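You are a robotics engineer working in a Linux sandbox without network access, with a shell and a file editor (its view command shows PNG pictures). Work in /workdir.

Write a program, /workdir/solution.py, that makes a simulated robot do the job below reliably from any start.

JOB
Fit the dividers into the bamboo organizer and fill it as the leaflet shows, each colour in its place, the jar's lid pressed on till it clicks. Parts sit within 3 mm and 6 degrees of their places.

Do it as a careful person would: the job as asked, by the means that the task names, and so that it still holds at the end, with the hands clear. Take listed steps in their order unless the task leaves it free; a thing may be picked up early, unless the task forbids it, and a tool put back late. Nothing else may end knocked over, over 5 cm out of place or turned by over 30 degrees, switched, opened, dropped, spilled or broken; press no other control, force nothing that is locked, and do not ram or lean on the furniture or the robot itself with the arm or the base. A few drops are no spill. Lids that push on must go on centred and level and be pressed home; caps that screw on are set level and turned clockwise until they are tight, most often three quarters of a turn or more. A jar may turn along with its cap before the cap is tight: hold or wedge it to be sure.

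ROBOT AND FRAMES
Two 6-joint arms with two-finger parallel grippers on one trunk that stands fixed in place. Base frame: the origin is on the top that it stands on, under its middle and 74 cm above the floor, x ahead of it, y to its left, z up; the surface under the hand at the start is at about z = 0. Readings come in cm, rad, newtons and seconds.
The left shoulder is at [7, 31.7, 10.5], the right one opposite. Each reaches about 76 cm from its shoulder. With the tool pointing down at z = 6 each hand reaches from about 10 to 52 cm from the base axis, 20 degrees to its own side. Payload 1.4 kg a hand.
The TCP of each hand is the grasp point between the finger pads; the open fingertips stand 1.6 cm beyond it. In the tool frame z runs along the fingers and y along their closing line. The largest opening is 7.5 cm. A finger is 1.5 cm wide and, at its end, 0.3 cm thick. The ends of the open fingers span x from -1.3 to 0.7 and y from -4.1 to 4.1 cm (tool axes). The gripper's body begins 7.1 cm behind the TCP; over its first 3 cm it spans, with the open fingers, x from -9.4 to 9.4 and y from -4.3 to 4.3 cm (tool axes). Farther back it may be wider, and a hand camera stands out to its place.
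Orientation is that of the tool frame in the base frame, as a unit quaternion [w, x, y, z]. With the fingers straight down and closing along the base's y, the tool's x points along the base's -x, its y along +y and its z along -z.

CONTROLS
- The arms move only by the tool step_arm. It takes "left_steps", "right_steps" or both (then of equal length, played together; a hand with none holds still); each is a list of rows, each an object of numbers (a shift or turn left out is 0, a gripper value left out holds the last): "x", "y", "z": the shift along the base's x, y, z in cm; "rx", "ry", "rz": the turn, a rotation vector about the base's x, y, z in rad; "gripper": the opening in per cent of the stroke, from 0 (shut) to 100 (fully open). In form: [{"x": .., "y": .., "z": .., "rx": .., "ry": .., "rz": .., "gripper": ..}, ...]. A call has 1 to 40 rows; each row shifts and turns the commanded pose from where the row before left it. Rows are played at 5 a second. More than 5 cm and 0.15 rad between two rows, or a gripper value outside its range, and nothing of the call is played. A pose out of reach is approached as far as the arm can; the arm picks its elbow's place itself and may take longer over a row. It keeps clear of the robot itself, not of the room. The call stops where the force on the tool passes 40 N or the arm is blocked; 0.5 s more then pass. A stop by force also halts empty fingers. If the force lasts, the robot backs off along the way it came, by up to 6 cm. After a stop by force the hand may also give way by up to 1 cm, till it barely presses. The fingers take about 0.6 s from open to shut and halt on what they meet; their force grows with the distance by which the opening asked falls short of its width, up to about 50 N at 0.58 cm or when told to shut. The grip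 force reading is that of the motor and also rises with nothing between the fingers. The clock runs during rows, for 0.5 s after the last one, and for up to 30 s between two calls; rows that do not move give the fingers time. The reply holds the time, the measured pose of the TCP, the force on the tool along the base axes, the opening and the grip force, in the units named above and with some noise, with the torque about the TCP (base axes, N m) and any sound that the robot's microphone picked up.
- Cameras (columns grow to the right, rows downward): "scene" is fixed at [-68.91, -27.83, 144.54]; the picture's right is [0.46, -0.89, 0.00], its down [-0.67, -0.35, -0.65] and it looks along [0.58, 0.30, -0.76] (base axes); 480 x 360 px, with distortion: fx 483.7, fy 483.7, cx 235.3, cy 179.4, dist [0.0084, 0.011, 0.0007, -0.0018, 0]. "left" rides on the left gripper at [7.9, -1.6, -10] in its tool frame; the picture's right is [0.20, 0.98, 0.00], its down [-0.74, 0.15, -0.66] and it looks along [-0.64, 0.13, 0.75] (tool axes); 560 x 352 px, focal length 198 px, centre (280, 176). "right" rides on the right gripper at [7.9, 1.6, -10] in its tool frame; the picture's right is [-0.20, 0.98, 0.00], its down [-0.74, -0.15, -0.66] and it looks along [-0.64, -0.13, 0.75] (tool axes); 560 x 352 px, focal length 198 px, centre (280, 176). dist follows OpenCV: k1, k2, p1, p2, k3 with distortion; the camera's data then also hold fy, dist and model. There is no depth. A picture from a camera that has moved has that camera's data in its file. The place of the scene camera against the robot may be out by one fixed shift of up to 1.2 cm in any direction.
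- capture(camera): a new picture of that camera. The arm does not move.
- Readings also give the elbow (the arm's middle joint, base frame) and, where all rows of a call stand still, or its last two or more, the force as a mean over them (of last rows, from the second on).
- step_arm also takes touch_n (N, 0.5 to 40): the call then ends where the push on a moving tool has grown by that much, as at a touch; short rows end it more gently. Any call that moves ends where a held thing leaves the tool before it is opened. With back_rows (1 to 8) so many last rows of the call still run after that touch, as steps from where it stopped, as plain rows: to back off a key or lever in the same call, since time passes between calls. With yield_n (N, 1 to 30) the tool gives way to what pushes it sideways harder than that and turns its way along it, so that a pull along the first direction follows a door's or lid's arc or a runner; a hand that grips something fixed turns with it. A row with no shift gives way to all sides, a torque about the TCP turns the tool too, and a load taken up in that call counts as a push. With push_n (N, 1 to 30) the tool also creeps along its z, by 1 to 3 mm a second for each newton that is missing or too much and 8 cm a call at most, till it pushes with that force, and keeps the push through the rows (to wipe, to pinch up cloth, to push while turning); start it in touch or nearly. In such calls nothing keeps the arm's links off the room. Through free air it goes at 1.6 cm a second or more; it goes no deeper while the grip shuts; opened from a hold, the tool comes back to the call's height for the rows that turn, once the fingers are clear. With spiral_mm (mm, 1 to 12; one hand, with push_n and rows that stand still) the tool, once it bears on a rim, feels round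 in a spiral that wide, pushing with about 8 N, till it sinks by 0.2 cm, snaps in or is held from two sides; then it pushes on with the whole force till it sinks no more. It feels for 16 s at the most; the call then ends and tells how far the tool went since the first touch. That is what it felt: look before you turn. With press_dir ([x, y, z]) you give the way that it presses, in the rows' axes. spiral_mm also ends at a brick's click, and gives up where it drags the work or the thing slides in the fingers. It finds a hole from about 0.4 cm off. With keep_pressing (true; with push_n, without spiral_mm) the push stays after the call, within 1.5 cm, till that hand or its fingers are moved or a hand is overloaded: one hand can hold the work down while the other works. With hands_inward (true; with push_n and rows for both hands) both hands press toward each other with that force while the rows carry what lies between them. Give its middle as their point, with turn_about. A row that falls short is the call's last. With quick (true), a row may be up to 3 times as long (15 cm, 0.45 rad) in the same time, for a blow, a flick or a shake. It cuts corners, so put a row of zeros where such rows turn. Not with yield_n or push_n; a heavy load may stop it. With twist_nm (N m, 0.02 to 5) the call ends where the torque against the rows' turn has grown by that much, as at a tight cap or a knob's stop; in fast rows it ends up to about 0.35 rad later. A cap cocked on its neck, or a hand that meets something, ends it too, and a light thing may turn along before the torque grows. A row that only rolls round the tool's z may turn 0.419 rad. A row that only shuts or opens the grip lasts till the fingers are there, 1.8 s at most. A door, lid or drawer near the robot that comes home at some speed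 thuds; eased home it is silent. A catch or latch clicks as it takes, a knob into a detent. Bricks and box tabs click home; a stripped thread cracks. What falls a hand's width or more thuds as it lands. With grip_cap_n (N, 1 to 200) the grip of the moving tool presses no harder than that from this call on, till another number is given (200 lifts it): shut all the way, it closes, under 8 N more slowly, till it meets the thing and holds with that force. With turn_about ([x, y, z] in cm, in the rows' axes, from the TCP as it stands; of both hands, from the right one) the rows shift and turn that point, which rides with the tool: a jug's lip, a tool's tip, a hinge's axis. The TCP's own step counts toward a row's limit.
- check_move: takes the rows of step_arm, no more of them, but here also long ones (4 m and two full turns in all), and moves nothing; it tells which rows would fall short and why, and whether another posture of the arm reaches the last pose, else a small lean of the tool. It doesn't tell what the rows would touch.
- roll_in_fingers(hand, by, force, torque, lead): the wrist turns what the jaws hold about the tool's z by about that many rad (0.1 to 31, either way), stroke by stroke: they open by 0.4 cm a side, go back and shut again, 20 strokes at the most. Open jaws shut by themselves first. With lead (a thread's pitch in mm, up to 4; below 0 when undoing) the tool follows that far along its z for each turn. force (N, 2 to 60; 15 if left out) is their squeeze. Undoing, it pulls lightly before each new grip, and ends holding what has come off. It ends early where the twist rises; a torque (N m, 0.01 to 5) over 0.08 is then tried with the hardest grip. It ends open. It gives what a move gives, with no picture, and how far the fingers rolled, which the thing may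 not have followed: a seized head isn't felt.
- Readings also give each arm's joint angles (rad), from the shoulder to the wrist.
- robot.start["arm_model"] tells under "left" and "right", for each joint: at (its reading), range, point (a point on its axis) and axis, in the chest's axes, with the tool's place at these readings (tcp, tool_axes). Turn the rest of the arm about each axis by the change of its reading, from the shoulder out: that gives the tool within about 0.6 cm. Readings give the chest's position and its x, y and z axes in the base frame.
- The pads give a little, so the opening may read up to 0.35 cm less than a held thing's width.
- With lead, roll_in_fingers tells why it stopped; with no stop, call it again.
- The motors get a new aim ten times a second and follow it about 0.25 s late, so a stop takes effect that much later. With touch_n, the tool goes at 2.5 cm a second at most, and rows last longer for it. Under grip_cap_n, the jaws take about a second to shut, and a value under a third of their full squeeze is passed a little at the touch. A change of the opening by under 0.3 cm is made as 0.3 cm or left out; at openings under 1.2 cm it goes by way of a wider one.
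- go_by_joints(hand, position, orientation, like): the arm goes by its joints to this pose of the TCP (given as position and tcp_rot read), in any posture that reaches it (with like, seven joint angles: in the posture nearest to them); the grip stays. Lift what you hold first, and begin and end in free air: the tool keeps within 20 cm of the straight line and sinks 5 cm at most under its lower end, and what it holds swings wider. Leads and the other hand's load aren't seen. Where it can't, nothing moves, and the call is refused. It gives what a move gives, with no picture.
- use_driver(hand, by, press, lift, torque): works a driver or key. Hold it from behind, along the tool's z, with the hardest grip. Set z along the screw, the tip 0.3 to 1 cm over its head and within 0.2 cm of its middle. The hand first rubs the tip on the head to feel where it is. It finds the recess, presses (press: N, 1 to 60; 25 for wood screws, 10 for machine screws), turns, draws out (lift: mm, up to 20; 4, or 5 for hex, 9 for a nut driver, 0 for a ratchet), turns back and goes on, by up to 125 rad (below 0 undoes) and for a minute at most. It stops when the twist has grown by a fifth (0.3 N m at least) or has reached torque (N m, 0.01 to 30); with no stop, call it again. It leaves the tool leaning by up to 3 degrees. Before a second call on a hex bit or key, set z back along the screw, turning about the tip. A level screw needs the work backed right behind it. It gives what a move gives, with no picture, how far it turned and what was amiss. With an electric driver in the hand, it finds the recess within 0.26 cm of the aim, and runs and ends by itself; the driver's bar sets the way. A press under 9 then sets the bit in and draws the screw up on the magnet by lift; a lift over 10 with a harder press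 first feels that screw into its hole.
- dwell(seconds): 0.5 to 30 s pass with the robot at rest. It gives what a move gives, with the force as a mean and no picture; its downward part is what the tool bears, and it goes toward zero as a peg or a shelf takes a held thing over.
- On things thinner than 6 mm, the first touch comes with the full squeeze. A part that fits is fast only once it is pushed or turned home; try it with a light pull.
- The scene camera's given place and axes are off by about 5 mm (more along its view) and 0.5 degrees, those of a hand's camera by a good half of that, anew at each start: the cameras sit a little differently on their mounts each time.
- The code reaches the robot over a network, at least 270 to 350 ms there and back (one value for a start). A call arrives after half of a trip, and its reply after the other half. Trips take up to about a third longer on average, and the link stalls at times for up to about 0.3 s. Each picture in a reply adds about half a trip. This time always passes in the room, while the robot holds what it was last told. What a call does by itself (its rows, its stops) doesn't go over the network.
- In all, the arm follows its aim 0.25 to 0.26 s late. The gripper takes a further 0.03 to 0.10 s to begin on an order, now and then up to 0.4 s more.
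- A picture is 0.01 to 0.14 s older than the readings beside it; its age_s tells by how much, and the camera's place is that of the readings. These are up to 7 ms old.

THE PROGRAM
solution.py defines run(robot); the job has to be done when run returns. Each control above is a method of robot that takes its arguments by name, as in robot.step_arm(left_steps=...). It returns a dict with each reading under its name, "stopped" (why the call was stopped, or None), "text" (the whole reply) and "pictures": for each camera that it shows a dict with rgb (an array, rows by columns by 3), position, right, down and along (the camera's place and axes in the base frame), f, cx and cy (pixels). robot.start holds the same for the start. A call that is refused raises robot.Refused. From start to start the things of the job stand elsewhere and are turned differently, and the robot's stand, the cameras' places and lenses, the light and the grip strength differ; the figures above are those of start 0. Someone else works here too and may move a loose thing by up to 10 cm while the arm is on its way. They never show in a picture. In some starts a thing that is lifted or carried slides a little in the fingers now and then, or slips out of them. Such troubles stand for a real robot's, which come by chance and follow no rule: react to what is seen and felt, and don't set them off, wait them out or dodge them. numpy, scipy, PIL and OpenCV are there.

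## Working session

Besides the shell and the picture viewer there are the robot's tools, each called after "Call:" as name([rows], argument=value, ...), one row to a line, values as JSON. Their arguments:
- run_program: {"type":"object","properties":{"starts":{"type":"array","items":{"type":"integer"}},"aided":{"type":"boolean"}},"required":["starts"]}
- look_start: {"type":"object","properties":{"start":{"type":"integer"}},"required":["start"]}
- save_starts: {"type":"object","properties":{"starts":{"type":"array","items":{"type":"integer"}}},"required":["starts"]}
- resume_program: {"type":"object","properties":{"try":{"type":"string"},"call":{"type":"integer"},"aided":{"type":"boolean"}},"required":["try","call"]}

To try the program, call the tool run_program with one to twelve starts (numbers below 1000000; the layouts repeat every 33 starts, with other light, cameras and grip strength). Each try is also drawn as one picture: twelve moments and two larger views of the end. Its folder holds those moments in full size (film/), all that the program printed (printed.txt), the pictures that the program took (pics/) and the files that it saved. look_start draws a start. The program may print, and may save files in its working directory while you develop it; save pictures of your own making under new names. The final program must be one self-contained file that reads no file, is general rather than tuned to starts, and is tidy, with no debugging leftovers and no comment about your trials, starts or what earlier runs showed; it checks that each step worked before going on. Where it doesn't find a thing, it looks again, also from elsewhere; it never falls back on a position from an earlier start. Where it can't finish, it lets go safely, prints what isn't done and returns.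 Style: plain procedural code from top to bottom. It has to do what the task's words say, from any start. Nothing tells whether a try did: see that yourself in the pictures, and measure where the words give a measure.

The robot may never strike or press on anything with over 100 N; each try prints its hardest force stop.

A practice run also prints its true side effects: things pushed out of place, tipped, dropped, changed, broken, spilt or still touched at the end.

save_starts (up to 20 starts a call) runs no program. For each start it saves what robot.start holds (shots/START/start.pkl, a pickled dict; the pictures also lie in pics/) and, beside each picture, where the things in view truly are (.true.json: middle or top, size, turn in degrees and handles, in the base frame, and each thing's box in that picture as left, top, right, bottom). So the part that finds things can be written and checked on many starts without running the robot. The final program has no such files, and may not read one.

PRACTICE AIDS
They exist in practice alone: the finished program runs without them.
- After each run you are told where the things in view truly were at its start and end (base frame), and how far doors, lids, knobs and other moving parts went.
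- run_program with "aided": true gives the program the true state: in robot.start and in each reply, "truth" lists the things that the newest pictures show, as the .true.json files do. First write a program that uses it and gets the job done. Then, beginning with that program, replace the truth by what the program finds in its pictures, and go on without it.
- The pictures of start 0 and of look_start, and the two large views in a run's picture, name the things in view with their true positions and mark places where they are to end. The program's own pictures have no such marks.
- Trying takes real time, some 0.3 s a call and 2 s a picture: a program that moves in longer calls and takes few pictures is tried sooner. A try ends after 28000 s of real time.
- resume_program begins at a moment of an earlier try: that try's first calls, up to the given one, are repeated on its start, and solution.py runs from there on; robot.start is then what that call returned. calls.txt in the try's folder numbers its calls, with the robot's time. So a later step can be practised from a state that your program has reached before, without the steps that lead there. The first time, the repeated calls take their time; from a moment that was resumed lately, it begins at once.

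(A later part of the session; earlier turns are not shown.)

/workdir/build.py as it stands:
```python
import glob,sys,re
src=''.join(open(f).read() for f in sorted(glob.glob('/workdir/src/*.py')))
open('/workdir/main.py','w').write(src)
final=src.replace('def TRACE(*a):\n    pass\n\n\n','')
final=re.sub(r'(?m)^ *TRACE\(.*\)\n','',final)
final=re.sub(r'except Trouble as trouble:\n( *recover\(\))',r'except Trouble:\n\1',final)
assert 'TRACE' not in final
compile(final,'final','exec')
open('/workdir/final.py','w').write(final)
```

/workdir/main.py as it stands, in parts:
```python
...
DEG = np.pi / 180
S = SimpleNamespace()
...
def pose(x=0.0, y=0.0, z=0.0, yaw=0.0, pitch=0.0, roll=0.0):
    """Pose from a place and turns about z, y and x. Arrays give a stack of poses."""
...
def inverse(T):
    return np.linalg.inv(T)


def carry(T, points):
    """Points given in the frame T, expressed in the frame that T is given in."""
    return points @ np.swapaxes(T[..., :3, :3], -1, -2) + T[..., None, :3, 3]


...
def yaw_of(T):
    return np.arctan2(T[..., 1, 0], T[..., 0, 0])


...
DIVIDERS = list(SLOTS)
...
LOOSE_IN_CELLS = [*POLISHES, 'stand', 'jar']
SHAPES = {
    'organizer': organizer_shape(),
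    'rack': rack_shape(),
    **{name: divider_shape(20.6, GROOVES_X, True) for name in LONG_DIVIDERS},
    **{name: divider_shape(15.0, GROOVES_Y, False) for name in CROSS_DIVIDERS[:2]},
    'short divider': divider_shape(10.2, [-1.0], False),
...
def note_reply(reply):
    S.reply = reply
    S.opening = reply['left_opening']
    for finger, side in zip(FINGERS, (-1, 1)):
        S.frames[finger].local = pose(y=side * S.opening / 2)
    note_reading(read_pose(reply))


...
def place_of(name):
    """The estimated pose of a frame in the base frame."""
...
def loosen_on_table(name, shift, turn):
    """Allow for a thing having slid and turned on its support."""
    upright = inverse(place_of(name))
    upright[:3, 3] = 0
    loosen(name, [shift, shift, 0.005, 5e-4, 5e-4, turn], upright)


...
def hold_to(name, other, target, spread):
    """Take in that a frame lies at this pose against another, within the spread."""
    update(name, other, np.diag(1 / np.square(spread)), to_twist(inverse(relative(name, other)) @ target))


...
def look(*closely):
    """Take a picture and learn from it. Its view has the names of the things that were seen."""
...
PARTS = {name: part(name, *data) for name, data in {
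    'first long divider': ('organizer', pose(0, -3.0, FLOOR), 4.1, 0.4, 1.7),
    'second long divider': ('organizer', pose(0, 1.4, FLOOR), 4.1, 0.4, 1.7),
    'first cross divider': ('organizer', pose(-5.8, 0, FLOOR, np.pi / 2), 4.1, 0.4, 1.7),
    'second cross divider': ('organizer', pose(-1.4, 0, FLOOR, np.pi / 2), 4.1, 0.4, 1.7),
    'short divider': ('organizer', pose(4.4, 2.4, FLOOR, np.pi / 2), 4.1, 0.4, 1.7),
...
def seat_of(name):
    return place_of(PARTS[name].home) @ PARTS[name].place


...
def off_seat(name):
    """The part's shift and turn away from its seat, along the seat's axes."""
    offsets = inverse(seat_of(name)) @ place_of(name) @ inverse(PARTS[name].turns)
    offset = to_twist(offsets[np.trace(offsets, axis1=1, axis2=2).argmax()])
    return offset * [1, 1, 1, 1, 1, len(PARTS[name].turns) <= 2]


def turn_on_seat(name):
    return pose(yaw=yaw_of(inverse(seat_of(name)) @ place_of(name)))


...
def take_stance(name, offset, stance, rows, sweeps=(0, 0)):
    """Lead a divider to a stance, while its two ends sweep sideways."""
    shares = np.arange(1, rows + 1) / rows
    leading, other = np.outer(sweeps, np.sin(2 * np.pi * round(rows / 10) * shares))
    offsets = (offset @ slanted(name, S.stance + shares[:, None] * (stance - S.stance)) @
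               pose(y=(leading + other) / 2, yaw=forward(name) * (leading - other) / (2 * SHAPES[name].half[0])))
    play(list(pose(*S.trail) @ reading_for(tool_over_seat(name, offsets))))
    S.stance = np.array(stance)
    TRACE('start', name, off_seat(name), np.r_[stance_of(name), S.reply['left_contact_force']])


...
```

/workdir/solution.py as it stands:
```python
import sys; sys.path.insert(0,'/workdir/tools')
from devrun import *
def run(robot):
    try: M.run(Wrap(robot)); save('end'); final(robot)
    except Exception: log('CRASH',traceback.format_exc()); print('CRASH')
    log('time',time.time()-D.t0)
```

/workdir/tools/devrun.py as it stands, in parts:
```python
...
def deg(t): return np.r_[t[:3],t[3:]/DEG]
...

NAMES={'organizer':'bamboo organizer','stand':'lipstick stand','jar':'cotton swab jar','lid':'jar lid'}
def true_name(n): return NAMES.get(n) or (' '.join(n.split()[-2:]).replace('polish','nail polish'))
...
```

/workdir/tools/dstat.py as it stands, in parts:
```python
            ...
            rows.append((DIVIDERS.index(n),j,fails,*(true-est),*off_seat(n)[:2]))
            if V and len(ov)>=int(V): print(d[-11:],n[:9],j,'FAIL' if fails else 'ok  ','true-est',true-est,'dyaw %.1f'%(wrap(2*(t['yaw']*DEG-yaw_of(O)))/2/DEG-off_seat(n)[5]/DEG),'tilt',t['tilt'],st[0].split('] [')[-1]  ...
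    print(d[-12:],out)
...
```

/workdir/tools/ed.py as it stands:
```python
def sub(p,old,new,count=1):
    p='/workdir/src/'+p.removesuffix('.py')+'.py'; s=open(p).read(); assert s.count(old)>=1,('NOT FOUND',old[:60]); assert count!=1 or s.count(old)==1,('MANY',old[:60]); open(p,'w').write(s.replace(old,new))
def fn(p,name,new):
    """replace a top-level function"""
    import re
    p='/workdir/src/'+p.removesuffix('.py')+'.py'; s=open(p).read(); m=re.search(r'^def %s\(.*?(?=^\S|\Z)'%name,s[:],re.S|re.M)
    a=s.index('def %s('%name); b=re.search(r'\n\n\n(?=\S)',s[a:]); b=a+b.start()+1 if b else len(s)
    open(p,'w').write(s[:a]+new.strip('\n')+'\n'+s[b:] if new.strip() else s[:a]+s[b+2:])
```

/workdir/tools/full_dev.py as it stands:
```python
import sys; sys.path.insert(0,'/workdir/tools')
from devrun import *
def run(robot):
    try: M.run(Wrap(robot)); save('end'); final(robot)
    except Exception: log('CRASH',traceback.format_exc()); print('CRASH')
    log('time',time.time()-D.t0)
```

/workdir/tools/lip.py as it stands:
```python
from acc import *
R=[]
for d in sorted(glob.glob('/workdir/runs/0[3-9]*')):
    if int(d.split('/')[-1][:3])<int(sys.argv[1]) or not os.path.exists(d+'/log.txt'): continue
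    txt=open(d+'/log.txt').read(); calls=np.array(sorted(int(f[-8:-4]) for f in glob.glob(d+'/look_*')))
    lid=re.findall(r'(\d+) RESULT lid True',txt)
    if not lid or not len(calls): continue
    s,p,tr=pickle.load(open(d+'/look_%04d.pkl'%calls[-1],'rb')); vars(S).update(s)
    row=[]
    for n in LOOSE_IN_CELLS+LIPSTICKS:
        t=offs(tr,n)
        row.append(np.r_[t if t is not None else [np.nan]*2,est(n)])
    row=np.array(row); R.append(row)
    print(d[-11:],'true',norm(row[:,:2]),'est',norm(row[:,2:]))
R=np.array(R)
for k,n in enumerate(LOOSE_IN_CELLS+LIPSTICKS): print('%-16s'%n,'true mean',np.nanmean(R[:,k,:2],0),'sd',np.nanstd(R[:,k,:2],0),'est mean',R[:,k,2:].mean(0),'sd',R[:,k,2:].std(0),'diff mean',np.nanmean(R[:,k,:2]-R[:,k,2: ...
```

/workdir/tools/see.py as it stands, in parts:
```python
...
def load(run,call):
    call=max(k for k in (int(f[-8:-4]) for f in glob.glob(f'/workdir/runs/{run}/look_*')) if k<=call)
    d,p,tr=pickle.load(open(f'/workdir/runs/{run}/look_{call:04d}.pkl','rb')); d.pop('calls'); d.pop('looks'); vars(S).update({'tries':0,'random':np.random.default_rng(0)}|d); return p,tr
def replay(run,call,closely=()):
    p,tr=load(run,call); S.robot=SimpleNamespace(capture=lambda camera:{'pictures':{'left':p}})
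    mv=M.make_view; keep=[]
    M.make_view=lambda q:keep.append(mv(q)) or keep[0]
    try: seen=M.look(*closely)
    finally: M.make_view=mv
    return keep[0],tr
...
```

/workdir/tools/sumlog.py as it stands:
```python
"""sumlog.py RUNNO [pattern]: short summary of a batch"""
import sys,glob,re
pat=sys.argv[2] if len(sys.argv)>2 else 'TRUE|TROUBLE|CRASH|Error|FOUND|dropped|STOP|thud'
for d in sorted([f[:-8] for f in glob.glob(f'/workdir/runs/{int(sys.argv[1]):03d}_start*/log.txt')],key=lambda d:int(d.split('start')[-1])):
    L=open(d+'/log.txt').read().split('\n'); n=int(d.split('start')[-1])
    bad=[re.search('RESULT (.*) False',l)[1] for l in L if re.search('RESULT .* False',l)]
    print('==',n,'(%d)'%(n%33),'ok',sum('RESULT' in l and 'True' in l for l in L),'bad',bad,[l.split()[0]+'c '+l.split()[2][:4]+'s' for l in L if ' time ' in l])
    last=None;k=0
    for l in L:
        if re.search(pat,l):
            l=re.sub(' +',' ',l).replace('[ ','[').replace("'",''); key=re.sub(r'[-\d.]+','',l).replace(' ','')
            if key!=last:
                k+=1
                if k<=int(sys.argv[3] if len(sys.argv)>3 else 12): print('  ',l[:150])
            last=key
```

```bash
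cd /workdir/tools; export OMP_NUM_THREADS=1; cat > relv.py <<'E'
"""relv.py RUN name call... : true and estimated offset of a held divider against the organizer, after each look"""
from see import *
from devrun import true_name
run,n=sys.argv[1],sys.argv[2]; M.TRACE=lambda *a:None
for c in map(int,sys.argv[3:]):
    v,tr=replay(run,c,['organizer']); o=[t for t in tr if t['name']=='bamboo organizer'][0]; O=pose(*o['centre'][:2],0,o['yaw']*DEG)
    t=max([t for t in tr if t['name']==true_name(n)],key=lambda t:t['centre'][2])
    a=(inverse(O@PARTS[n].place)@np.r_[t['centre'],1])[:3]; E=inverse(seat_of(n))@place_of(n); e=carry(E,SHAPES[n].middle)[0]
    print(c,'true',a,'yaw',(t['yaw']-o['yaw']+90)%180-90,'tilt',t['tilt'],'est',e,'yaw %.1f'%(yaw_of(E)/DEG),'diff',a-e,'seen',n in v.seen,'organizer' in v.seen,'org diff',(inverse(place_of('organizer'))@O)[:2,3],'%.1f'%(yaw_of(inverse(place_of('organizer'))@O)/DEG))
E
python3 relv.py 045_start95 'first long divider' 74 78 81 83 94 96 99 102 106 117 119 122 125 127 140 145 149 152 154 165 167 170 173 176 186; python3 see.py 045_start95 83 94 140 165 k=2 n=2 crop=100,0,460,280 closely=organizer
```

```text
74 true [ -8.78 -21.69   4.3 ] yaw 88.0 tilt 0 est [ -8.67 -21.71   4.16] yaw 88.1 diff [-0.11  0.02  0.14] seen True False org diff [-0.64 -0.37] 0.9
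78 true [ 0.18 -0.13  7.4 ] yaw 1.0 tilt 0 est [ 0.11 -0.12  7.34] yaw 0.9 diff [ 0.07 -0.01  0.06] seen True True org diff [-0.63 -0.37] 0.9
81 true [0.52 0.1  7.6 ] yaw 0.0 tilt 4 est [0.48 0.1  7.52] yaw -0.3 diff [0.04 0.   0.08] seen True True org diff [-0.63 -0.37] 0.9
83 true [0.56 0.01 7.3 ] yaw 0.0 tilt 5 est [0.52 0.03 7.26] yaw -0.3 diff [ 0.04 -0.02  0.04] seen True True org diff [-0.63 -0.37] 0.9
94 true [-0.18  0.27  5.2 ] yaw 1.0 tilt 5 est [-0.34  0.26  5.16] yaw 0.4 diff [0.16 0.02 0.04] seen True True org diff [-0.68 -0.37] 0.8
96 true [-0.21  0.37  7.5 ] yaw 1.0 tilt 5 est [-0.48  0.34  7.35] yaw 0.4 diff [0.27 0.03 0.15] seen True True org diff [-0.69 -0.41] 0.9
99 true [0.33 0.35 7.5 ] yaw 0.0 tilt 2 est [0.08 0.36 7.34] yaw 0.0 diff [ 0.24 -0.01  0.16] seen True True org diff [-0.68 -0.41] 0.9
102 true [0.74 0.08 7.7 ] yaw 0.0 tilt 5 est [0.48 0.05 7.58] yaw -0.0 diff [0.26 0.03 0.12] seen True True org diff [-0.67 -0.41] 1.0
106 true [0.74 0.08 7.2 ] yaw 1.0 tilt 5 est [0.51 0.06 7.07] yaw 0.3 diff [0.24 0.02 0.13] seen True True org diff [-0.67 -0.41] 1.0
117 true [-0.13  0.27  5.4 ] yaw 2.0 tilt 4 est [-0.54  0.25  5.3 ] yaw 0.4 diff [0.41 0.02 0.1 ] seen True True org diff [-0.8  -0.41] 0.1
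119 true [-0.11  0.49  7.7 ] yaw 1.0 tilt 4 est [-0.49  0.47  7.56] yaw 0.2 diff [0.38 0.02 0.14] seen True True org diff [-0.74 -0.47] 0.1
122 true [0.52 0.52 7.8 ] yaw 1.0 tilt 1 est [0.22 0.53 7.75] yaw 0.1 diff [ 0.3  -0.01  0.05] seen True True org diff [-0.72 -0.46] 0.2
125 true [ 0.64 -0.07  7.5 ] yaw 1.0 tilt 5 est [ 0.29 -0.07  7.45] yaw 0.1 diff [ 0.35 -0.    0.05] seen True True org diff [-0.71 -0.46] 0.3
127 true [ 0.77 -0.13  7.4 ] yaw 1.0 tilt 5 est [ 0.42 -0.12  7.27] yaw 0.2 diff [ 0.35 -0.01  0.13] seen True True org diff [-0.71 -0.45] 0.3
140 true [-0.11  0.09  5.2 ] yaw 0.0 tilt 5 est [-0.35  0.15  5.17] yaw -0.0 diff [ 0.24 -0.06  0.03] seen True True org diff [-0.68 -0.41] 1.0
145 true [ -8.02 -20.88   5.7 ] yaw 88.0 tilt 1 est [ -8.06 -21.03   5.81] yaw 87.5 diff [ 0.05  0.15 -0.11] seen True False org diff [-0.68 -0.4 ] 0.9
149 true [0.27 0.22 7.5 ] yaw 1.0 tilt 1 est [0.08 0.32 7.5 ] yaw 0.9 diff [ 0.19 -0.09 -0.  ] seen True True org diff [-0.69 -0.4 ] 1.0
152 true [0.49 0.2  7.5 ] yaw 0.0 tilt 5 est [0.33 0.23 7.5 ] yaw -0.1 diff [ 0.16 -0.03  0.  ] seen True True org diff [-0.7 -0.4] 1.0
154 true [0.49 0.2  7.2 ] yaw 0.0 tilt 5 est [0.32 0.22 7.26] yaw -0.1 diff [ 0.17 -0.03 -0.06] seen True True org diff [-0.7  -0.39] 1.0
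165 true [-0.13  0.27  5.1 ] yaw 1.0 tilt 6 est [-0.62  0.28  5.09] yaw 0.2 diff [ 0.49 -0.01  0.01] seen True True org diff [-0.96 -0.43] 0.2
167 true [-0.11  0.49  7.4 ] yaw 1.0 tilt 6 est [-0.52  0.54  7.39] yaw -0.1 diff [ 0.41 -0.04  0.01] seen True True org diff [-0.92 -0.42] 0.2
170 true [0.5 0.3 7.6] yaw 1.0 tilt 0 est [0.13 0.31 7.51] yaw 0.1 diff [ 0.37 -0.01  0.09] seen True True org diff [-0.9  -0.42] 0.3
173 true [ 0.66 -0.39  7.5 ] yaw 1.0 tilt 4 est [ 0.25 -0.31  7.46] yaw 0.4 diff [ 0.41 -0.07  0.04] seen True True org diff [-0.89 -0.42] 0.3
176 true [ 0.62 -0.3   7.2 ] yaw 1.0 tilt 4 est [ 0.25 -0.21  7.2 ] yaw -0.1 diff [ 0.37 -0.09 -0.  ] seen True True org diff [-0.88 -0.42] 0.3
186 true [0.07 0.03 4.8 ] yaw 0.0 tilt 0 est [-0.56  0.03  4.75] yaw -0.3 diff [0.63 0.   0.05] seen True True org diff [-1.09 -0.43] 0.5
83 seen ['first long divider', 'organizer', 'purple lipstick', 'rack', 'stand'] lost set()
94 seen ['first long divider', 'organizer', 'purple lipstick', 'rack'] lost set()
140 seen ['first long divider', 'organizer', 'purple lipstick', 'rack'] lost set()
165 seen ['first long divider', 'organizer', 'purple lipstick', 'rack'] lost set()
```

View /workdir/v/a.png

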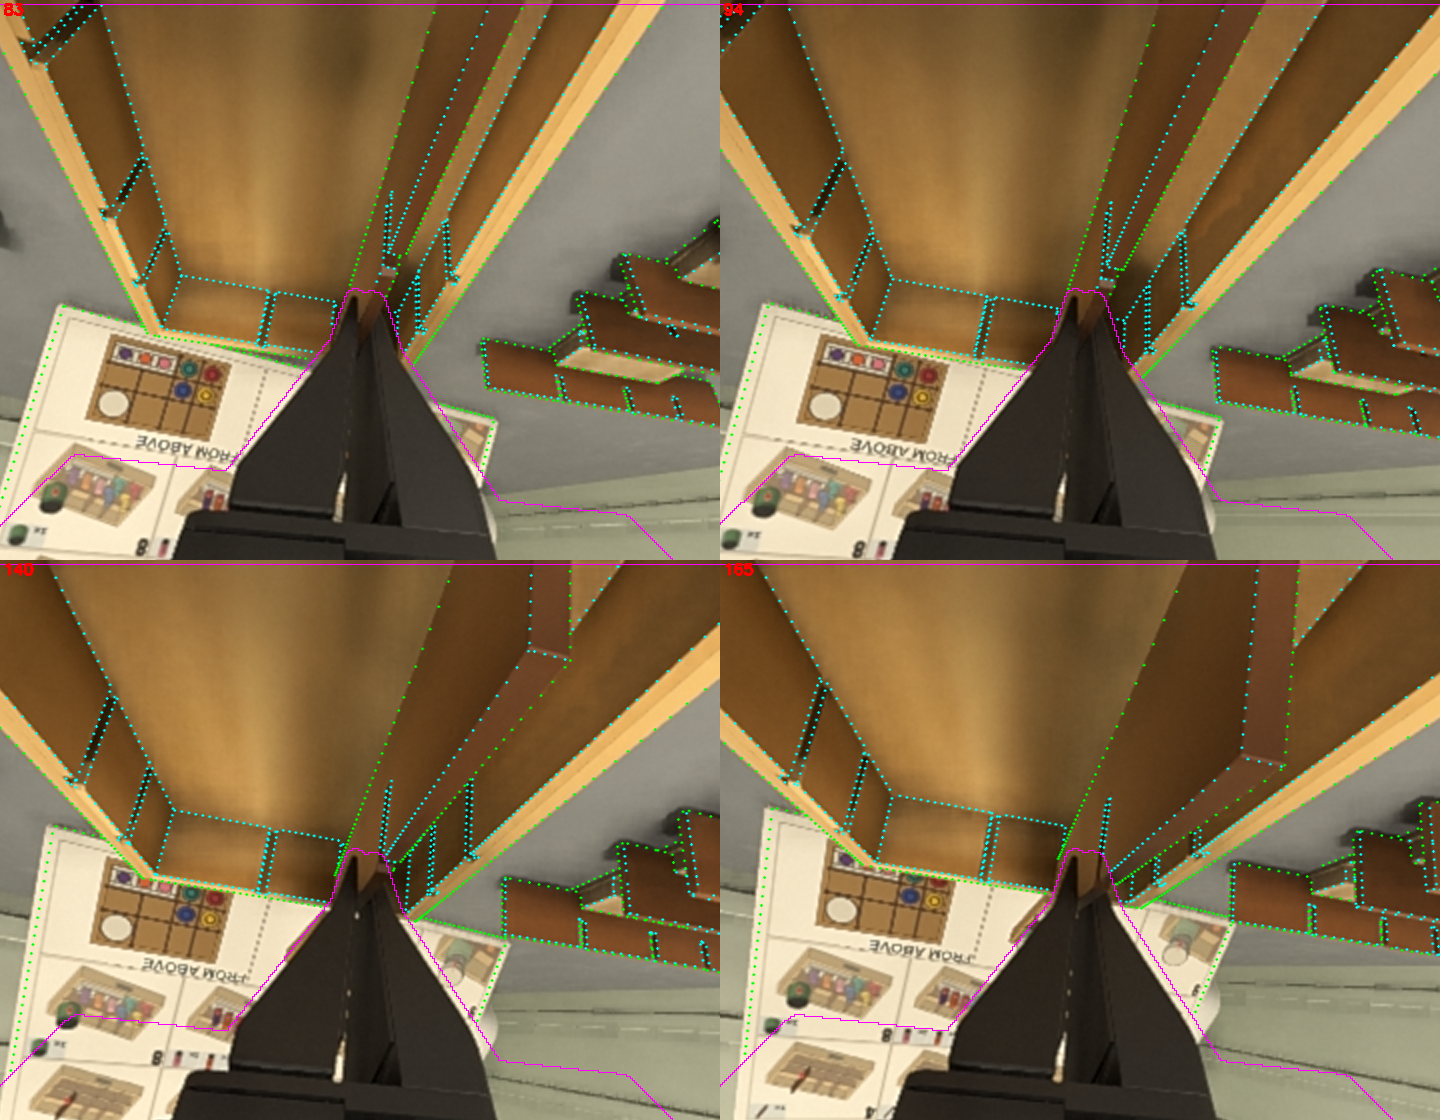

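```bash
cd /workdir; python3 - <<'E'
import sys; sys.path.insert(0,'tools')
from ed import *
sub('i_put','''    """Lead a divider to a stance, while its two ends sweep sideways."""
    shares = np.arange(1, rows + 1) / rows
    leading, other = np.outer(sweeps, np.sin(2 * np.pi * round(rows / 10) * shares))
''','''    """Lead a divider to a stance, while its two ends sweep sideways, at first against the offset."""
    shares, side = np.arange(1, rows + 1) / rows, -1 if offset[1, 3] > 0 else 1
    leading, other = np.outer(sweeps, side * np.sin(2 * np.pi * round(rows / 10) * shares))
''')
E
python3 build.py; cp tools/full_dev.py solution.py
```

```text
(no output)
```

Call:
run_program(starts=[101,102,103,104,107,109], aided=true)

```text
start 101: the program ran to its end; ended at 1643 s after 1087 calls; force stops 0; side effects: none; picture: runs/046_start101/film.png
truly, at the start (base frame, cm): bamboo organizer middle [49.8, 7.1, 2.3], turned -171.0 degrees; long divider middle [75.2, 5.8, 2.5], turned -157.0 degrees; long divider middle [73.8, 8.9, 2.5], turned -157.0 degrees; cross divider middle [72.5, 12.0, 2.5], turned -157.0 degrees; cross divider middle [71.2, 15.2, 2.5], turned -157.0 degrees; short divider middle [69.9, 18.3, 2.5], turned -157.0 degrees; red nail polish middle [45.0, 22.2, 4.0], turned 173.0 degrees; teal nail polish middle [32.1, 14.7, 4.0], turned 151.0 degrees; yellow nail polish middle [17.9, 16.7, 4.0], turned -179.0 degrees; blue nail polish middle [9.7, 13.8, 4.0], turned -180.0 degrees; lipstick stand middle [28.6, -5.5, 2.7], turned -170.0 degrees; pink lipstick middle [32.3, 1.1, 3.6], turned -171.0 degrees; orange lipstick middle [41.6, -5.2, 3.6], turned 180.0 degrees; purple lipstick middle [26.2, 0.4, 3.6],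 turned -175.0 degrees; cotton swab jar middle [15.3, 2.6, 3.5], turned 172.0 degrees; jar lid middle [14.4, -7.9, 0.7], turned -170.0 degrees
truly, at the end (base frame, cm): bamboo organizer middle [48.8, 8.8, 2.3], turned 107.0 degrees; long divider middle [47.4, 8.4, 2.5], turned 107.0 degrees; long divider middle [51.6, 9.7, 2.5], turned 107.0 degrees; cross divider middle [49.1, 7.4, 2.5], turned -163.0 degrees; cross divider middle [50.5, 3.2, 2.5], turned -163.0 degrees; short divider middle [45.2, 12.3, 2.5], turned -163.0 degrees; red nail polish middle [56.1, 2.7, 4.5], turned -173.0 degrees; teal nail polish middle [54.8, 6.9, 4.5], turned 145.0 degrees; yellow nail polish middle [51.9, 1.3, 4.5], turned 170.0 degrees; blue nail polish middle [50.7, 5.6, 4.5], turned -161.0 degrees; lipstick stand middle [52.4, 14.6, 3.2], turned 108.0 degrees; pink lipstick middle [53.5, 11.3, 6.9], turned -175.0 degrees; orange lipstick middle [52.5, 14.6, 6.9], turned 150.0 degrees; purple lipstick middle [51.4, 17.8, 6.9], turned 161.0 degrees; cotton swab jar middle [42.5, 14.5, 4.0], turned -172.0 degrees; jar lid middle [42.5, 14.5, 7.4], turned -126.0 degrees
All parts are in place.

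start 102: the program ran to its end; ended at 1385 s after 931 calls; force stops 0; side effects: none; picture: runs/046_start102/film.png
truly, at the start (base frame, cm): bamboo organizer middle [49.1, 4.0, 2.3], turned 175.0 degrees; long divider middle [75.1, 8.8, 2.5], turned 158.0 degrees; long divider middle [76.4, 12.0, 2.5], turned 158.0 degrees; cross divider middle [77.6, 15.1, 2.5], turned 158.0 degrees; cross divider middle [78.9, 18.3, 2.5], turned 158.0 degrees; short divider middle [80.1, 21.4, 2.5], turned 158.0 degrees; red nail polish middle [38.7, 20.6, 4.0], turned 166.0 degrees; teal nail polish middle [29.8, 13.6, 4.0], turned 172.0 degrees; yellow nail polish middle [20.6, 14.2, 4.0], turned 153.0 degrees; blue nail polish middle [19.0, 8.7, 4.0], turned -179.0 degrees; lipstick stand middle [29.7, -2.5, 2.7], turned 160.0 degrees; pink lipstick middle [34.0, 4.3, 3.6], turned 173.0 degrees; orange lipstick middle [26.5, 8.8, 3.6], turned -178.0 degrees; purple lipstick middle [20.5, 1.8, 3.6], turned -179.0 degrees; cotton swab jar middle [14.3, 2.3, 3.5], turned -169.0 degrees; jar lid middle [22.4, -13.1, 0.7], turned -179.0 degrees
truly, at the end (base frame, cm): bamboo organizer middle [45.4, 7.8, 2.3], turned 116.0 degrees; long divider middle [44.1, 7.2, 2.5], turned 115.0 degrees; long divider middle [48.0, 9.1, 2.5], turned 116.0 degrees; cross divider middle [45.9, 6.5, 2.5], turned -154.0 degrees; cross divider middle [47.8, 2.6, 2.5], turned -154.0 degrees; short divider middle [41.3, 10.7, 2.5], turned -154.0 degrees; red nail polish middle [53.5, 2.8, 4.5], turned 127.0 degrees; teal nail polish middle [51.6, 6.8, 4.5], turned 156.0 degrees; yellow nail polish middle [49.5, 0.9, 4.5], turned 137.0 degrees; blue nail polish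 middle [47.7, 5.0, 4.5], turned -158.0 degrees; lipstick stand middle [48.2, 14.1, 3.2], turned 116.0 degrees; pink lipstick middle [49.7, 11.0, 6.9], turned -139.0 degrees; orange lipstick middle [48.3, 14.0, 6.9], turned -145.0 degrees; purple lipstick middle [46.8, 17.1, 6.9], turned -155.0 degrees; cotton swab jar middle [38.3, 12.6, 4.0], turned 176.0 degrees; jar lid middle [38.3, 12.6, 7.4], turned -170.0 degrees
All parts are in place.

start 103: the program ran to its end; ended at 1401 s after 945 calls; force stops 0; side effects: none; picture: runs/046_start103/film.png
truly, at the start (base frame, cm): bamboo organizer middle [45.5, 9.2, 2.3], turned 173.0 degrees; long divider middle [73.6, -1.6, 2.5], turned 175.0 degrees; long divider middle [73.9, 1.8, 2.5], turned 175.0 degrees; cross divider middle [74.1, 5.1, 2.5], turned 175.0 degrees; cross divider middle [74.4, 8.5, 2.5], turned 175.0 degrees; short divider middle [74.7, 11.9, 2.5], turned 175.0 degrees; red nail polish middle [34.9, 27.2, 4.0], turned 178.0 degrees; blue nail polish middle [13.3, 15.8, 4.0], turned -178.0 degrees; lipstick stand middle [25.7, 3.4, 2.7], turned -176.0 degrees; pink lipstick middle [28.9, 18.9, 3.6], turned -158.0 degrees; orange lipstick middle [23.9, 14.5, 3.6], turned 167.0 degrees; purple lipstick middle [24.9, 10.2, 3.6], turned 179.0 degrees; cotton swab jar middle [7.6, 8.9, 3.5], turned -158.0 degrees; jar lid middle [22.8, -7.7, 0.7], turned -164.0 degrees; leaflet middle [54.9, -19.4, 13.3], turned 172.0 degrees; divider rack middle [74.1, 5.1, 0.9], turned 175.0 degrees
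truly, at the end (base frame, cm): bamboo organizer middle [39.8, 7.6, 2.3], turned 129.0 degrees; long divider middle [38.7, 6.7, 2.5], turned 129.0 degrees; long divider middle [42.1, 9.4, 2.5], turned 129.0 degrees; cross divider middle [40.6, 6.4, 2.5], turned -141.0 degrees; cross divider middle [43.3, 3.0, 2.5], turned -141.0 degrees; short divider middle [35.2, 9.5, 2.5], turned -141.0 degrees; red nail polish middle [48.7, 4.6, 4.5], turned 178.0 degrees; teal nail polish middle [46.1, 8.1, 4.5], turned -162.0 degrees; yellow nail polish middle [45.5, 1.9, 4.5], turned -155.0 degrees; blue nail polish middle [42.7, 5.3, 4.5], turned 179.0 degrees; lipstick stand middle [41.0, 14.3, 3.2], turned 129.0 degrees; pink lipstick middle [43.1, 11.7, 6.9], turned -160.0 degrees; orange lipstick middle [41.0, 14.4, 6.9], turned 168.0 degrees; purple lipstick middle [38.9, 17.0, 6.9], turned 134.0 degrees; cotton swab jar middle [31.7, 10.6, 4.0], turned -119.0 degrees; jar lid middle [31.7, 10.6, 7.4], turned -167.0 degrees
All parts are in place.

start 104: the program ran to its end; ended at 1554 s after 987 calls; force stops 0; side effects: none; picture: runs/046_start104/film.png
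truly, at the start (base frame, cm): bamboo organizer middle [49.3, 5.3, 2.3], turned 166.0 degrees; long divider middle [74.0, -1.2, 2.5], turned 156.0 degrees; long divider middle [75.4, 1.9, 2.5], turned 156.0 degrees; cross divider middle [76.8, 5.0, 2.5], turned 156.0 degrees; cross divider middle [78.2, 8.1, 2.5], turned 156.0 degrees; short divider middle [79.6, 11.2, 2.5], turned 156.0 degrees; red nail polish middle [32.2, 9.3, 4.0], turned -175.0 degrees; teal nail polish middle [30.8, 16.2, 4.0], turned 169.0 degrees; yellow nail polish middle [33.5, 24.2, 4.0], turned 159.0 degrees; blue nail polish middle [16.5, 14.9, 4.0], turned -145.0 degrees; lipstick stand middle [28.4, -4.7, 2.7], turned 153.0 degrees; pink lipstick middle [33.6, 3.4, 3.6], turned 148.0 degrees; orange lipstick middle [27.7, 10.1, 3.6], turned 173.0 degrees; purple lipstick middle [21.6, 12.2, 3.6], turned 155.0 degrees; cotton swab jar middle [17.2, 2.8, 3.5], turned 165.0 degrees; jar lid middle [15.1, -7.4, 0.7], turned -171.0 degrees
truly, at the end (base frame, cm): bamboo organizer middle [50.2, 21.1, 2.3], turned 144.0 degrees; long divider middle [49.3, 20.0, 2.5], turned 144.0 degrees; long divider middle [51.9, 23.5, 2.5], turned 144.0 degrees; cross divider middle [51.2, 20.2, 2.5], turned -126.0 degrees; cross divider middle [54.8, 17.7, 2.5], turned -126.0 degrees; short divider middle [45.2, 21.8, 2.5], turned -126.0 degrees; red nail polish middle [59.5, 20.5, 4.5], turned -174.0 degrees; teal nail polish middle [56.0, 23.1, 4.5], turned 177.0 degrees; yellow nail polish middle [57.0, 17.0, 4.5], turned 139.0 degrees; blue nail polish middle [53.7, 19.6, 4.5], turned -143.0 degrees; lipstick stand middle [49.6, 28.0, 3.2], turned 143.0 degrees; pink lipstick middle [52.3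, 26.0, 6.9], turned 153.0 degrees; orange lipstick middle [49.6, 28.0, 6.9], turned 170.0 degrees; purple lipstick middle [46.9, 30.0, 6.9], turned 154.0 degrees; cotton swab jar middle [41.7, 21.9, 4.0], turned -178.0 degrees; jar lid middle [41.7, 21.9, 7.4], turned -152.0 degrees
Not done: jar.

start 107: the program ran to its end; ended at 1640 s after 1162 calls; force stops 0; side effects: none; picture: runs/046_start107/film.png
truly, at the start (base frame, cm): bamboo organizer middle [50.4, 4.0, 2.3], turned -164.0 degrees; long divider middle [75.4, -7.0, 2.5], turned 174.0 degrees; long divider middle [75.8, -3.6, 2.5], turned 174.0 degrees; cross divider middle [76.1, -0.2, 2.5], turned 174.0 degrees; cross divider middle [76.5, 3.2, 2.5], turned 174.0 degrees; short divider middle [76.8, 6.6, 2.5], turned 174.0 degrees; red nail polish middle [38.8, 21.7, 4.0], turned 172.0 degrees; teal nail polish middle [33.0, 16.6, 4.0], turned 155.0 degrees; yellow nail polish middle [26.1, -1.2, 4.0], turned -179.0 degrees; blue nail polish middle [21.2, 19.0, 4.0], turned 175.0 degrees; lipstick stand middle [30.1, -7.8, 2.7], turned 165.0 degrees; pink lipstick middle [33.4, 11.4, 3.6], turned -173.0 degrees; orange lipstick middle [28.9, 3.3, 3.6], turned -180.0 degrees; purple lipstick middle [25.5, 12.6, 3.6], turned 156.0 degrees; cotton swab jar middle [10.9, 3.5, 3.5], turned -177.0 degrees; jar lid middle [19.2, -10.3, 0.7], turned 178.0 degrees
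truly, at the end (base frame, cm): bamboo organizer middle [52.9, 18.1, 2.3], turned 120.0 degrees; long divider middle [51.7, 17.4, 2.5], turned 120.0 degrees; long divider middle [55.5, 19.6, 2.5], turned 120.0 degrees; cross divider middle [53.6, 16.9, 2.5], turned -150.0 degrees; cross divider middle [55.8, 13.1, 2.5], turned -150.0 degrees; short divider middle [48.6, 20.7, 2.5], turned -150.0 degrees; red nail polish middle [61.3, 13.8, 4.5], turned -180.0 degrees; teal nail polish middle [59.1, 17.7, 4.5], turned -168.0 degrees; yellow nail polish middle [57.5, 11.7, 4.5], turned -136.0 degrees; blue nail polish middle [55.4, 15.5, 4.5], turned -137.0 degrees; lipstick stand middle [55.2, 24.7, 3.2], turned 120.0 degrees; pink lipstick middle [57.0, 21.7, 6.9], turned -124.0 degrees; orange lipstick middle [55.3, 24.7, 6.9], turned 176.0 degrees; purple lipstick middle [53.6, 27.6, 6.9], turned 144.0 degrees; cotton swab jar middle [45.6, 22.4, 4.0], turned -86.0 degrees; jar lid middle [45.6, 22.4, 7.4], turned -143.0 degrees
All parts are in place.

start 109: the program ran to its end; ended at 1390 s after 915 calls; force stops 0; side effects: none; picture: runs/046_start109/film.png
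truly, at the start (base frame, cm): bamboo organizer middle [51.9, 3.7, 2.3], turned 174.0 degrees; long divider middle [76.3, 6.9, 2.5], turned 180.0 degrees; long divider middle [76.4, 10.3, 2.5], turned 180.0 degrees; cross divider middle [76.4, 13.7, 2.5], turned 180.0 degrees; cross divider middle [76.4, 17.1, 2.5], turned 180.0 degrees; short divider middle [76.5, 20.5, 2.5], turned 180.0 degrees; red nail polish middle [32.8, 17.7, 4.0], turned -166.0 degrees; teal nail polish middle [29.5, 9.0, 4.0], turned 156.0 degrees; yellow nail polish middle [19.8, 21.0, 4.0], turned -173.0 degrees; blue nail polish middle [27.6, 24.3, 4.0], turned 153.0 degrees; lipstick stand middle [31.0, -1.1, 2.7], turned -172.0 degrees; pink lipstick middle [33.1, -7.1, 3.6], turned -174.0 degrees; orange lipstick middle [35.5, 11.4, 3.6], turned -170.0 degrees; purple lipstick middle [24.2, 11.5, 3.6], turned -160.0 degrees; cotton swab jar middle [16.3, 3.3, 3.5], turned 168.0 degrees; jar lid middle [21.2, -11.0, 0.7], turned -147.0 degrees
truly, at the end (base frame, cm): bamboo organizer middle [42.2, 26.9, 2.3], turned 138.0 degrees; long divider middle [41.2, 25.8, 2.5], turned 138.0 degrees; long divider middle [44.2, 29.1, 2.5], turned 138.0 degrees; cross divider middle [43.3, 25.9, 2.5], turned -132.0 degrees; cross divider middle [46.5, 23.0, 2.5], turned -132.0 degrees; short divider middle [37.3, 28.1, 2.5], turned -132.0 degrees; red nail polish middle [51.6, 25.4, 4.5], turned -128.0 degrees; teal nail polish middle [48.3, 28.4, 4.5], turned 175.0 degrees; yellow nail polish middle [48.6, 22.1, 4.5], turned 168.0 degrees; blue nail polish middle [45.5, 25.0, 4.5], turned 150.0 degrees; lipstick stand middle [42.3, 33.7, 3.2], turned 138.0 degrees; pink lipstick middle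 [44.8, 31.4, 6.9], turned 179.0 degrees; orange lipstick middle [42.4, 33.7, 6.9], turned 152.0 degrees; purple lipstick middle [39.7, 35.9, 6.9], turned -115.0 degrees; cotton swab jar middle [33.7, 28.5, 4.0], turned 171.0 degrees; jar lid middle [33.7, 28.5, 7.4], turned -131.0 degrees
All parts are in place.
```

```bash
cd /workdir; python3 tools/sumlog.py 046 'TRUE|TROUBLE|CRASH|Error|FOUND|dropped|STOP|thud|caught|FINAL|replan' 40; cd tools; python3 lip.py 46 | head -6; tail -45 ../runs/046_start104/log.txt | cut -c1-170
```

```text
== 101 (2) ok 20 bad [] ['1086c 1661s']
    65 TRUE moved bamboo organizer [49.8 7.1 2.3] -> [45.8 6.6 2.3] tilt 0
    470 TRUE inhand teal polish [-0.35 0.23 0.39] tilt 2 (2) op 1.67
    734 TRUE inhand pink lipstick [-0.18 0.18 -0.43] tilt 4 (3) op 1.89
   1086 FINAL
== 102 (3) ok 20 bad [] ['930c 1580s']
    51 TRUE moved bamboo organizer [49.1 4. 2.3] -> [44.8 8.2 2.3] tilt 0
    930 FINAL
== 103 (4) ok 20 bad [] ['944c 1585s']
    57 TRUE moved bamboo organizer [45.5 9.2 2.3] -> [39.5 8.5 2.3] tilt 0
    944 FINAL
== 104 (5) ok 22 bad [] ['986c 1569s']
    27 FOUND rack [80.14 3.7 0. ] -> [80.1 3.71 0. ]
    40 TRUE moved bamboo organizer [49.3 5.3 2.3] -> [51.1 10.7 2.3] tilt 0
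    40 FOUND organizer [49.48 5.79 0. ] -> [51.18 11.01 0. ]
    43 TRUE moved bamboo organizer [51.1 10.7 2.3] -> [51.4 11.7 2.3] tilt 0
    53 replan organizer [] None
    72 TRUE moved bamboo organizer [51.4 11.7 2.3] -> [50.1 21.6 2.3] tilt 0
    464 TRUE inhand teal polish [-0.74 -0.38 0.46] tilt 2 (2) op 1.66
    986 FINAL red:0.25/0.0/0 tea:0.19/0.0/0
== 107 (8) ok 20 bad [] ['1161c 1776s']
    51 TRUE moved bamboo organizer [50.4 4. 2.3] -> [52.8 18.6 2.3] tilt 0
    160 caught first long divider [-0.01 -0.21 3.43 -0.02 -0.07 -0.01] None
    241 caught second long divider [-0.07 -0.28 3.35 -0.02 -0.08 -0.02] None
   1161 FINAL ora:0.21/0.0/0 jar:0.24/-0.0/0 lid:0.24/0.0/0
== 109 (10) ok 20 bad [] ['914c 1553s']
    52 TRUE moved bamboo organizer [51.9 3.7 2.3] -> [41.9 27.4 2.3] tilt 0
    914 FINAL pur:0.20/0.0/0
46_start101 true [0.03 0.03 0.08 0.08 0.11 0.04 0.03 0.07 0.09] est [0.06 0.02 0.05 0.04 0.05 0.17 0.03 0.09 0.02]
46_start102 true [0.12 0.07 0.14 0.09 0.09 0.18 0.07 0.16 0.15] est [0.04 0.1  0.05 0.09 0.05 0.13 0.09 0.12 0.13]
46_start103 true [0.18 0.03 0.05 0.01 0.07 0.13 0.12 0.13 0.07] est [0.11 0.1  0.09 0.12 0.06 0.14 0.14 0.12 0.08]
46_start104 true [0.25 0.19 0.15 0.12 0.14 0.07 0.18 0.14 0.12] est [0.15 0.19 0.17 0.19 0.18 0.05 0.15 0.13 0.04]
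46_start107 true [0.11 0.16 0.16 0.12 0.19 0.24 0.17 0.21 0.17] est [0.11 0.15 0.13 0.03 0.18 0.15 0.12 0.12 0.13]
46_start109 true [0.03 0.07 0.09 0.12 0.11 0.13 0.14 0.01 0.2 ] est [0.09 0.12 0.1  0.08 0.17 0.16 0.06 0.06 0.16]
 945 SITS lid [ 0.08 -0.02  0.14 -0.16  0.84  0.  ] 
 945 RESULT lid True
 945 SNAP lid
 952 SITS jar [-0.07  0.06  0.01  0.04  0.12 -0.  ] 
 952 RESULT jar True
 952 SNAP jar
 958 SITS red polish [ 0.04  0.07 -0.01 -0.    0.01  0.  ] 
 958 SITS teal polish [ 0.04  0.14 -0.01 -0.06  0.    0.  ] 
 958 SITS yellow polish [ 0.11  0.08 -0.01 -0.03  0.03 -0.  ] 
 958 SITS blue polish [-0.11 -0.11  0.    0.01  0.05  0.  ] 
 958 SITS stand [ 0.17  0.04  0.02 -0.    0.14 -0.43] 
 958 SITS pink lipstick [-0.05  0.   -0.    0.01  0.   -0.  ] 
 958 SITS orange lipstick [-0.05 -0.03 -0.    0.01 -0.01  0.  ] 
 958 SITS purple lipstick [-0.16 -0.03  0.    0.02 -0.    0.  ] 
 958 SITS jar [-0.23  0.16  0.01  0.04  0.11 -0.  ] 
 958 SITS lid [ 0.13 -0.04  0.2  -0.17  0.57  0.  ] 
 965 SITS jar [-0.05 -0.01  0.    0.02  0.06 -0.  ] 
 965 RESULT jar True
 965 SNAP jar
 971 SITS red polish [ 0.08  0.07 -0.01 -0.    0.01  0.  ] 
 971 SITS teal polish [ 0.07  0.16 -0.01 -0.06  0.    0.  ] 
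 971 SITS yellow polish [ 0.13  0.09 -0.01 -0.03  0.03 -0.  ] 
 971 SITS blue polish [-0.13 -0.1   0.    0.02  0.06  0.  ] 
 971 SITS stand [ 0.16  0.04  0.03  0.02  0.16 -0.44] 
 971 SITS pink lipstick [-0.05  0.    0.    0.01  0.   -0.  ] 
 971 SITS orange lipstick [-0.06 -0.03 -0.    0.01 -0.    0.  ] 
 971 SITS purple lipstick [-0.15 -0.03  0.    0.03  0.    0.  ] 
 971 SITS jar [-0.22  0.16  0.01  0.02  0.05 -0.  ] 
 971 SITS lid [ 0.13 -0.04  0.2  -0.26  0.5   0.  ] 
 978 SITS jar [-0.03  0.01  0.    0.01  0.04 -0.  ] 
 978 RESULT jar True
 978 SNAP jar
 984 SITS red polish [ 0.12  0.09 -0.01 -0.    0.01  0.  ] 
 984 SITS teal polish [ 0.07  0.17 -0.01 -0.06  0.    0.  ] 
 984 SITS yellow polish [ 0.11  0.09 -0.01 -0.03  0.03 -0.  ] 
 984 SITS blue polish [-0.16 -0.11  0.    0.02  0.07  0.  ] 
 984 SITS stand [ 0.17  0.05  0.03  0.05  0.18 -0.4 ] 
 984 SITS pink lipstick [-0.05  0.    0.    0.02 -0.   -0.  ] 
 984 SITS orange lipstick [-0.06 -0.03 -0.    0.01 -0.    0.  ] 
 984 SITS purple lipstick [-0.15 -0.02  0.    0.04  0.    0.  ] 
 984 SITS jar [-0.22  0.17  0.    0.01  0.03 -0.  ] 
 984 SITS lid [ 0.12 -0.04  0.2  -0.23  0.42  0.  ] 
 986 SNAP end
 986 FINAL red:0.25/0.0/0 tea:0.19/0.0/0
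 986 time 1569.6049332618713
```

```bash
cd /workdir/tools; export OMP_NUM_THREADS=1; ls ../runs/046_start104/look_09[4-6]* | sed 's/.*look_//' | tr '\n' ' '; cat > t1.py <<'E'
from see import *
from devrun import deg
M.TRACE=lambda *a:None
run='046_start104'; things=[n for n in PARTS if n not in DIVIDERS]
def pic(c): 
    d,p,tr=pickle.load(open(f'/workdir/runs/{run}/look_{c:04d}.pkl','rb')); return d,p
calls=sorted(int(f[-8:-4]) for f in glob.glob(f'/workdir/runs/{run}/look_*'))
for pin in (0,1):
    load(run,946 if 946 in calls else min(c for c in calls if c>945))
    if pin: hold_to('lid','jar',PARTS['lid'].place@turn_on_seat('lid'),[.02,.02,.01,.002,.002,9])
    for c in [c for c in calls if 945<c<=958]:
        d,p=pic(c); note_reply(d['reply']); S.robot=SimpleNamespace(capture=lambda camera:{'pictures':{'left':p}})
        if c==955:
            hold_to('jar','organizer',PARTS['jar'].place@turn_on_seat('jar'),[9,9,.01,.002,.002,9])
            for n in LOOSE_IN_CELLS: loosen_on_table(n,.06,.01)
        v=look(*(things if c>952 else ['jar']))
        print(pin,c,deg(off_seat('jar')),deg(off_seat('lid')))
E
python3 t1.py; python3 see.py 046_start104 955 958 k=3 n=2 crop=140,0,400,180 closely=jar,lid
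```

```text
0940.pkl 0945.pkl 0946.pkl 0949.pkl 0952.pkl 0955.pkl 0958.pkl 0959.pkl 0962.pkl 0965.pkl 0968.pkl 0 946 [-0.01 -0.04  0.02  0.12  0.24  0.  ] [ 0.08 -0.02  0.14 -0.15  0.83  0.  ]
0 949 [-0.09  0.15  0.03  0.1   0.22 -0.  ] [ 0.08 -0.02  0.14 -0.15  0.84  0.  ]
0 952 [-0.09  0.07  0.02  0.08  0.25 -0.  ] [ 0.09 -0.03  0.14 -0.14  0.83  0.  ]
0 955 [-0.07 -0.02  0.01  0.05  0.13 -0.  ] [ 0.14 -0.04  0.21  0.04  0.79  0.  ]
0 958 [-0.23  0.16  0.01  0.04  0.11 -0.  ] [ 0.13 -0.04  0.2  -0.17  0.57  0.  ]
1 946 [-0.02 -0.04  0.03  0.12  0.3  -0.  ] [-0.   -0.    0.   -0.    0.04  0.  ]
1 949 [-0.03 -0.03  0.03  0.1   0.32 -0.  ] [ 0.   -0.01  0.    0.    0.04  0.  ]
1 952 [-0.03 -0.03  0.03  0.12  0.35 -0.  ] [ 0.   -0.01  0.    0.    0.04  0.  ]
1 955 [-0.04 -0.06  0.02  0.08  0.19 -0.  ] [ 0.   -0.    0.01  0.02  0.05  0.  ]
1 958 [-0.1   0.03  0.03  0.05  0.17 -0.  ] [ 0.   -0.    0.01 -0.01  0.04 -0.  ]
955 seen ['jar', 'lid', 'organizer', 'rack'] lost set()
958 seen ['jar', 'lid', 'organizer', 'rack'] lost set()
```

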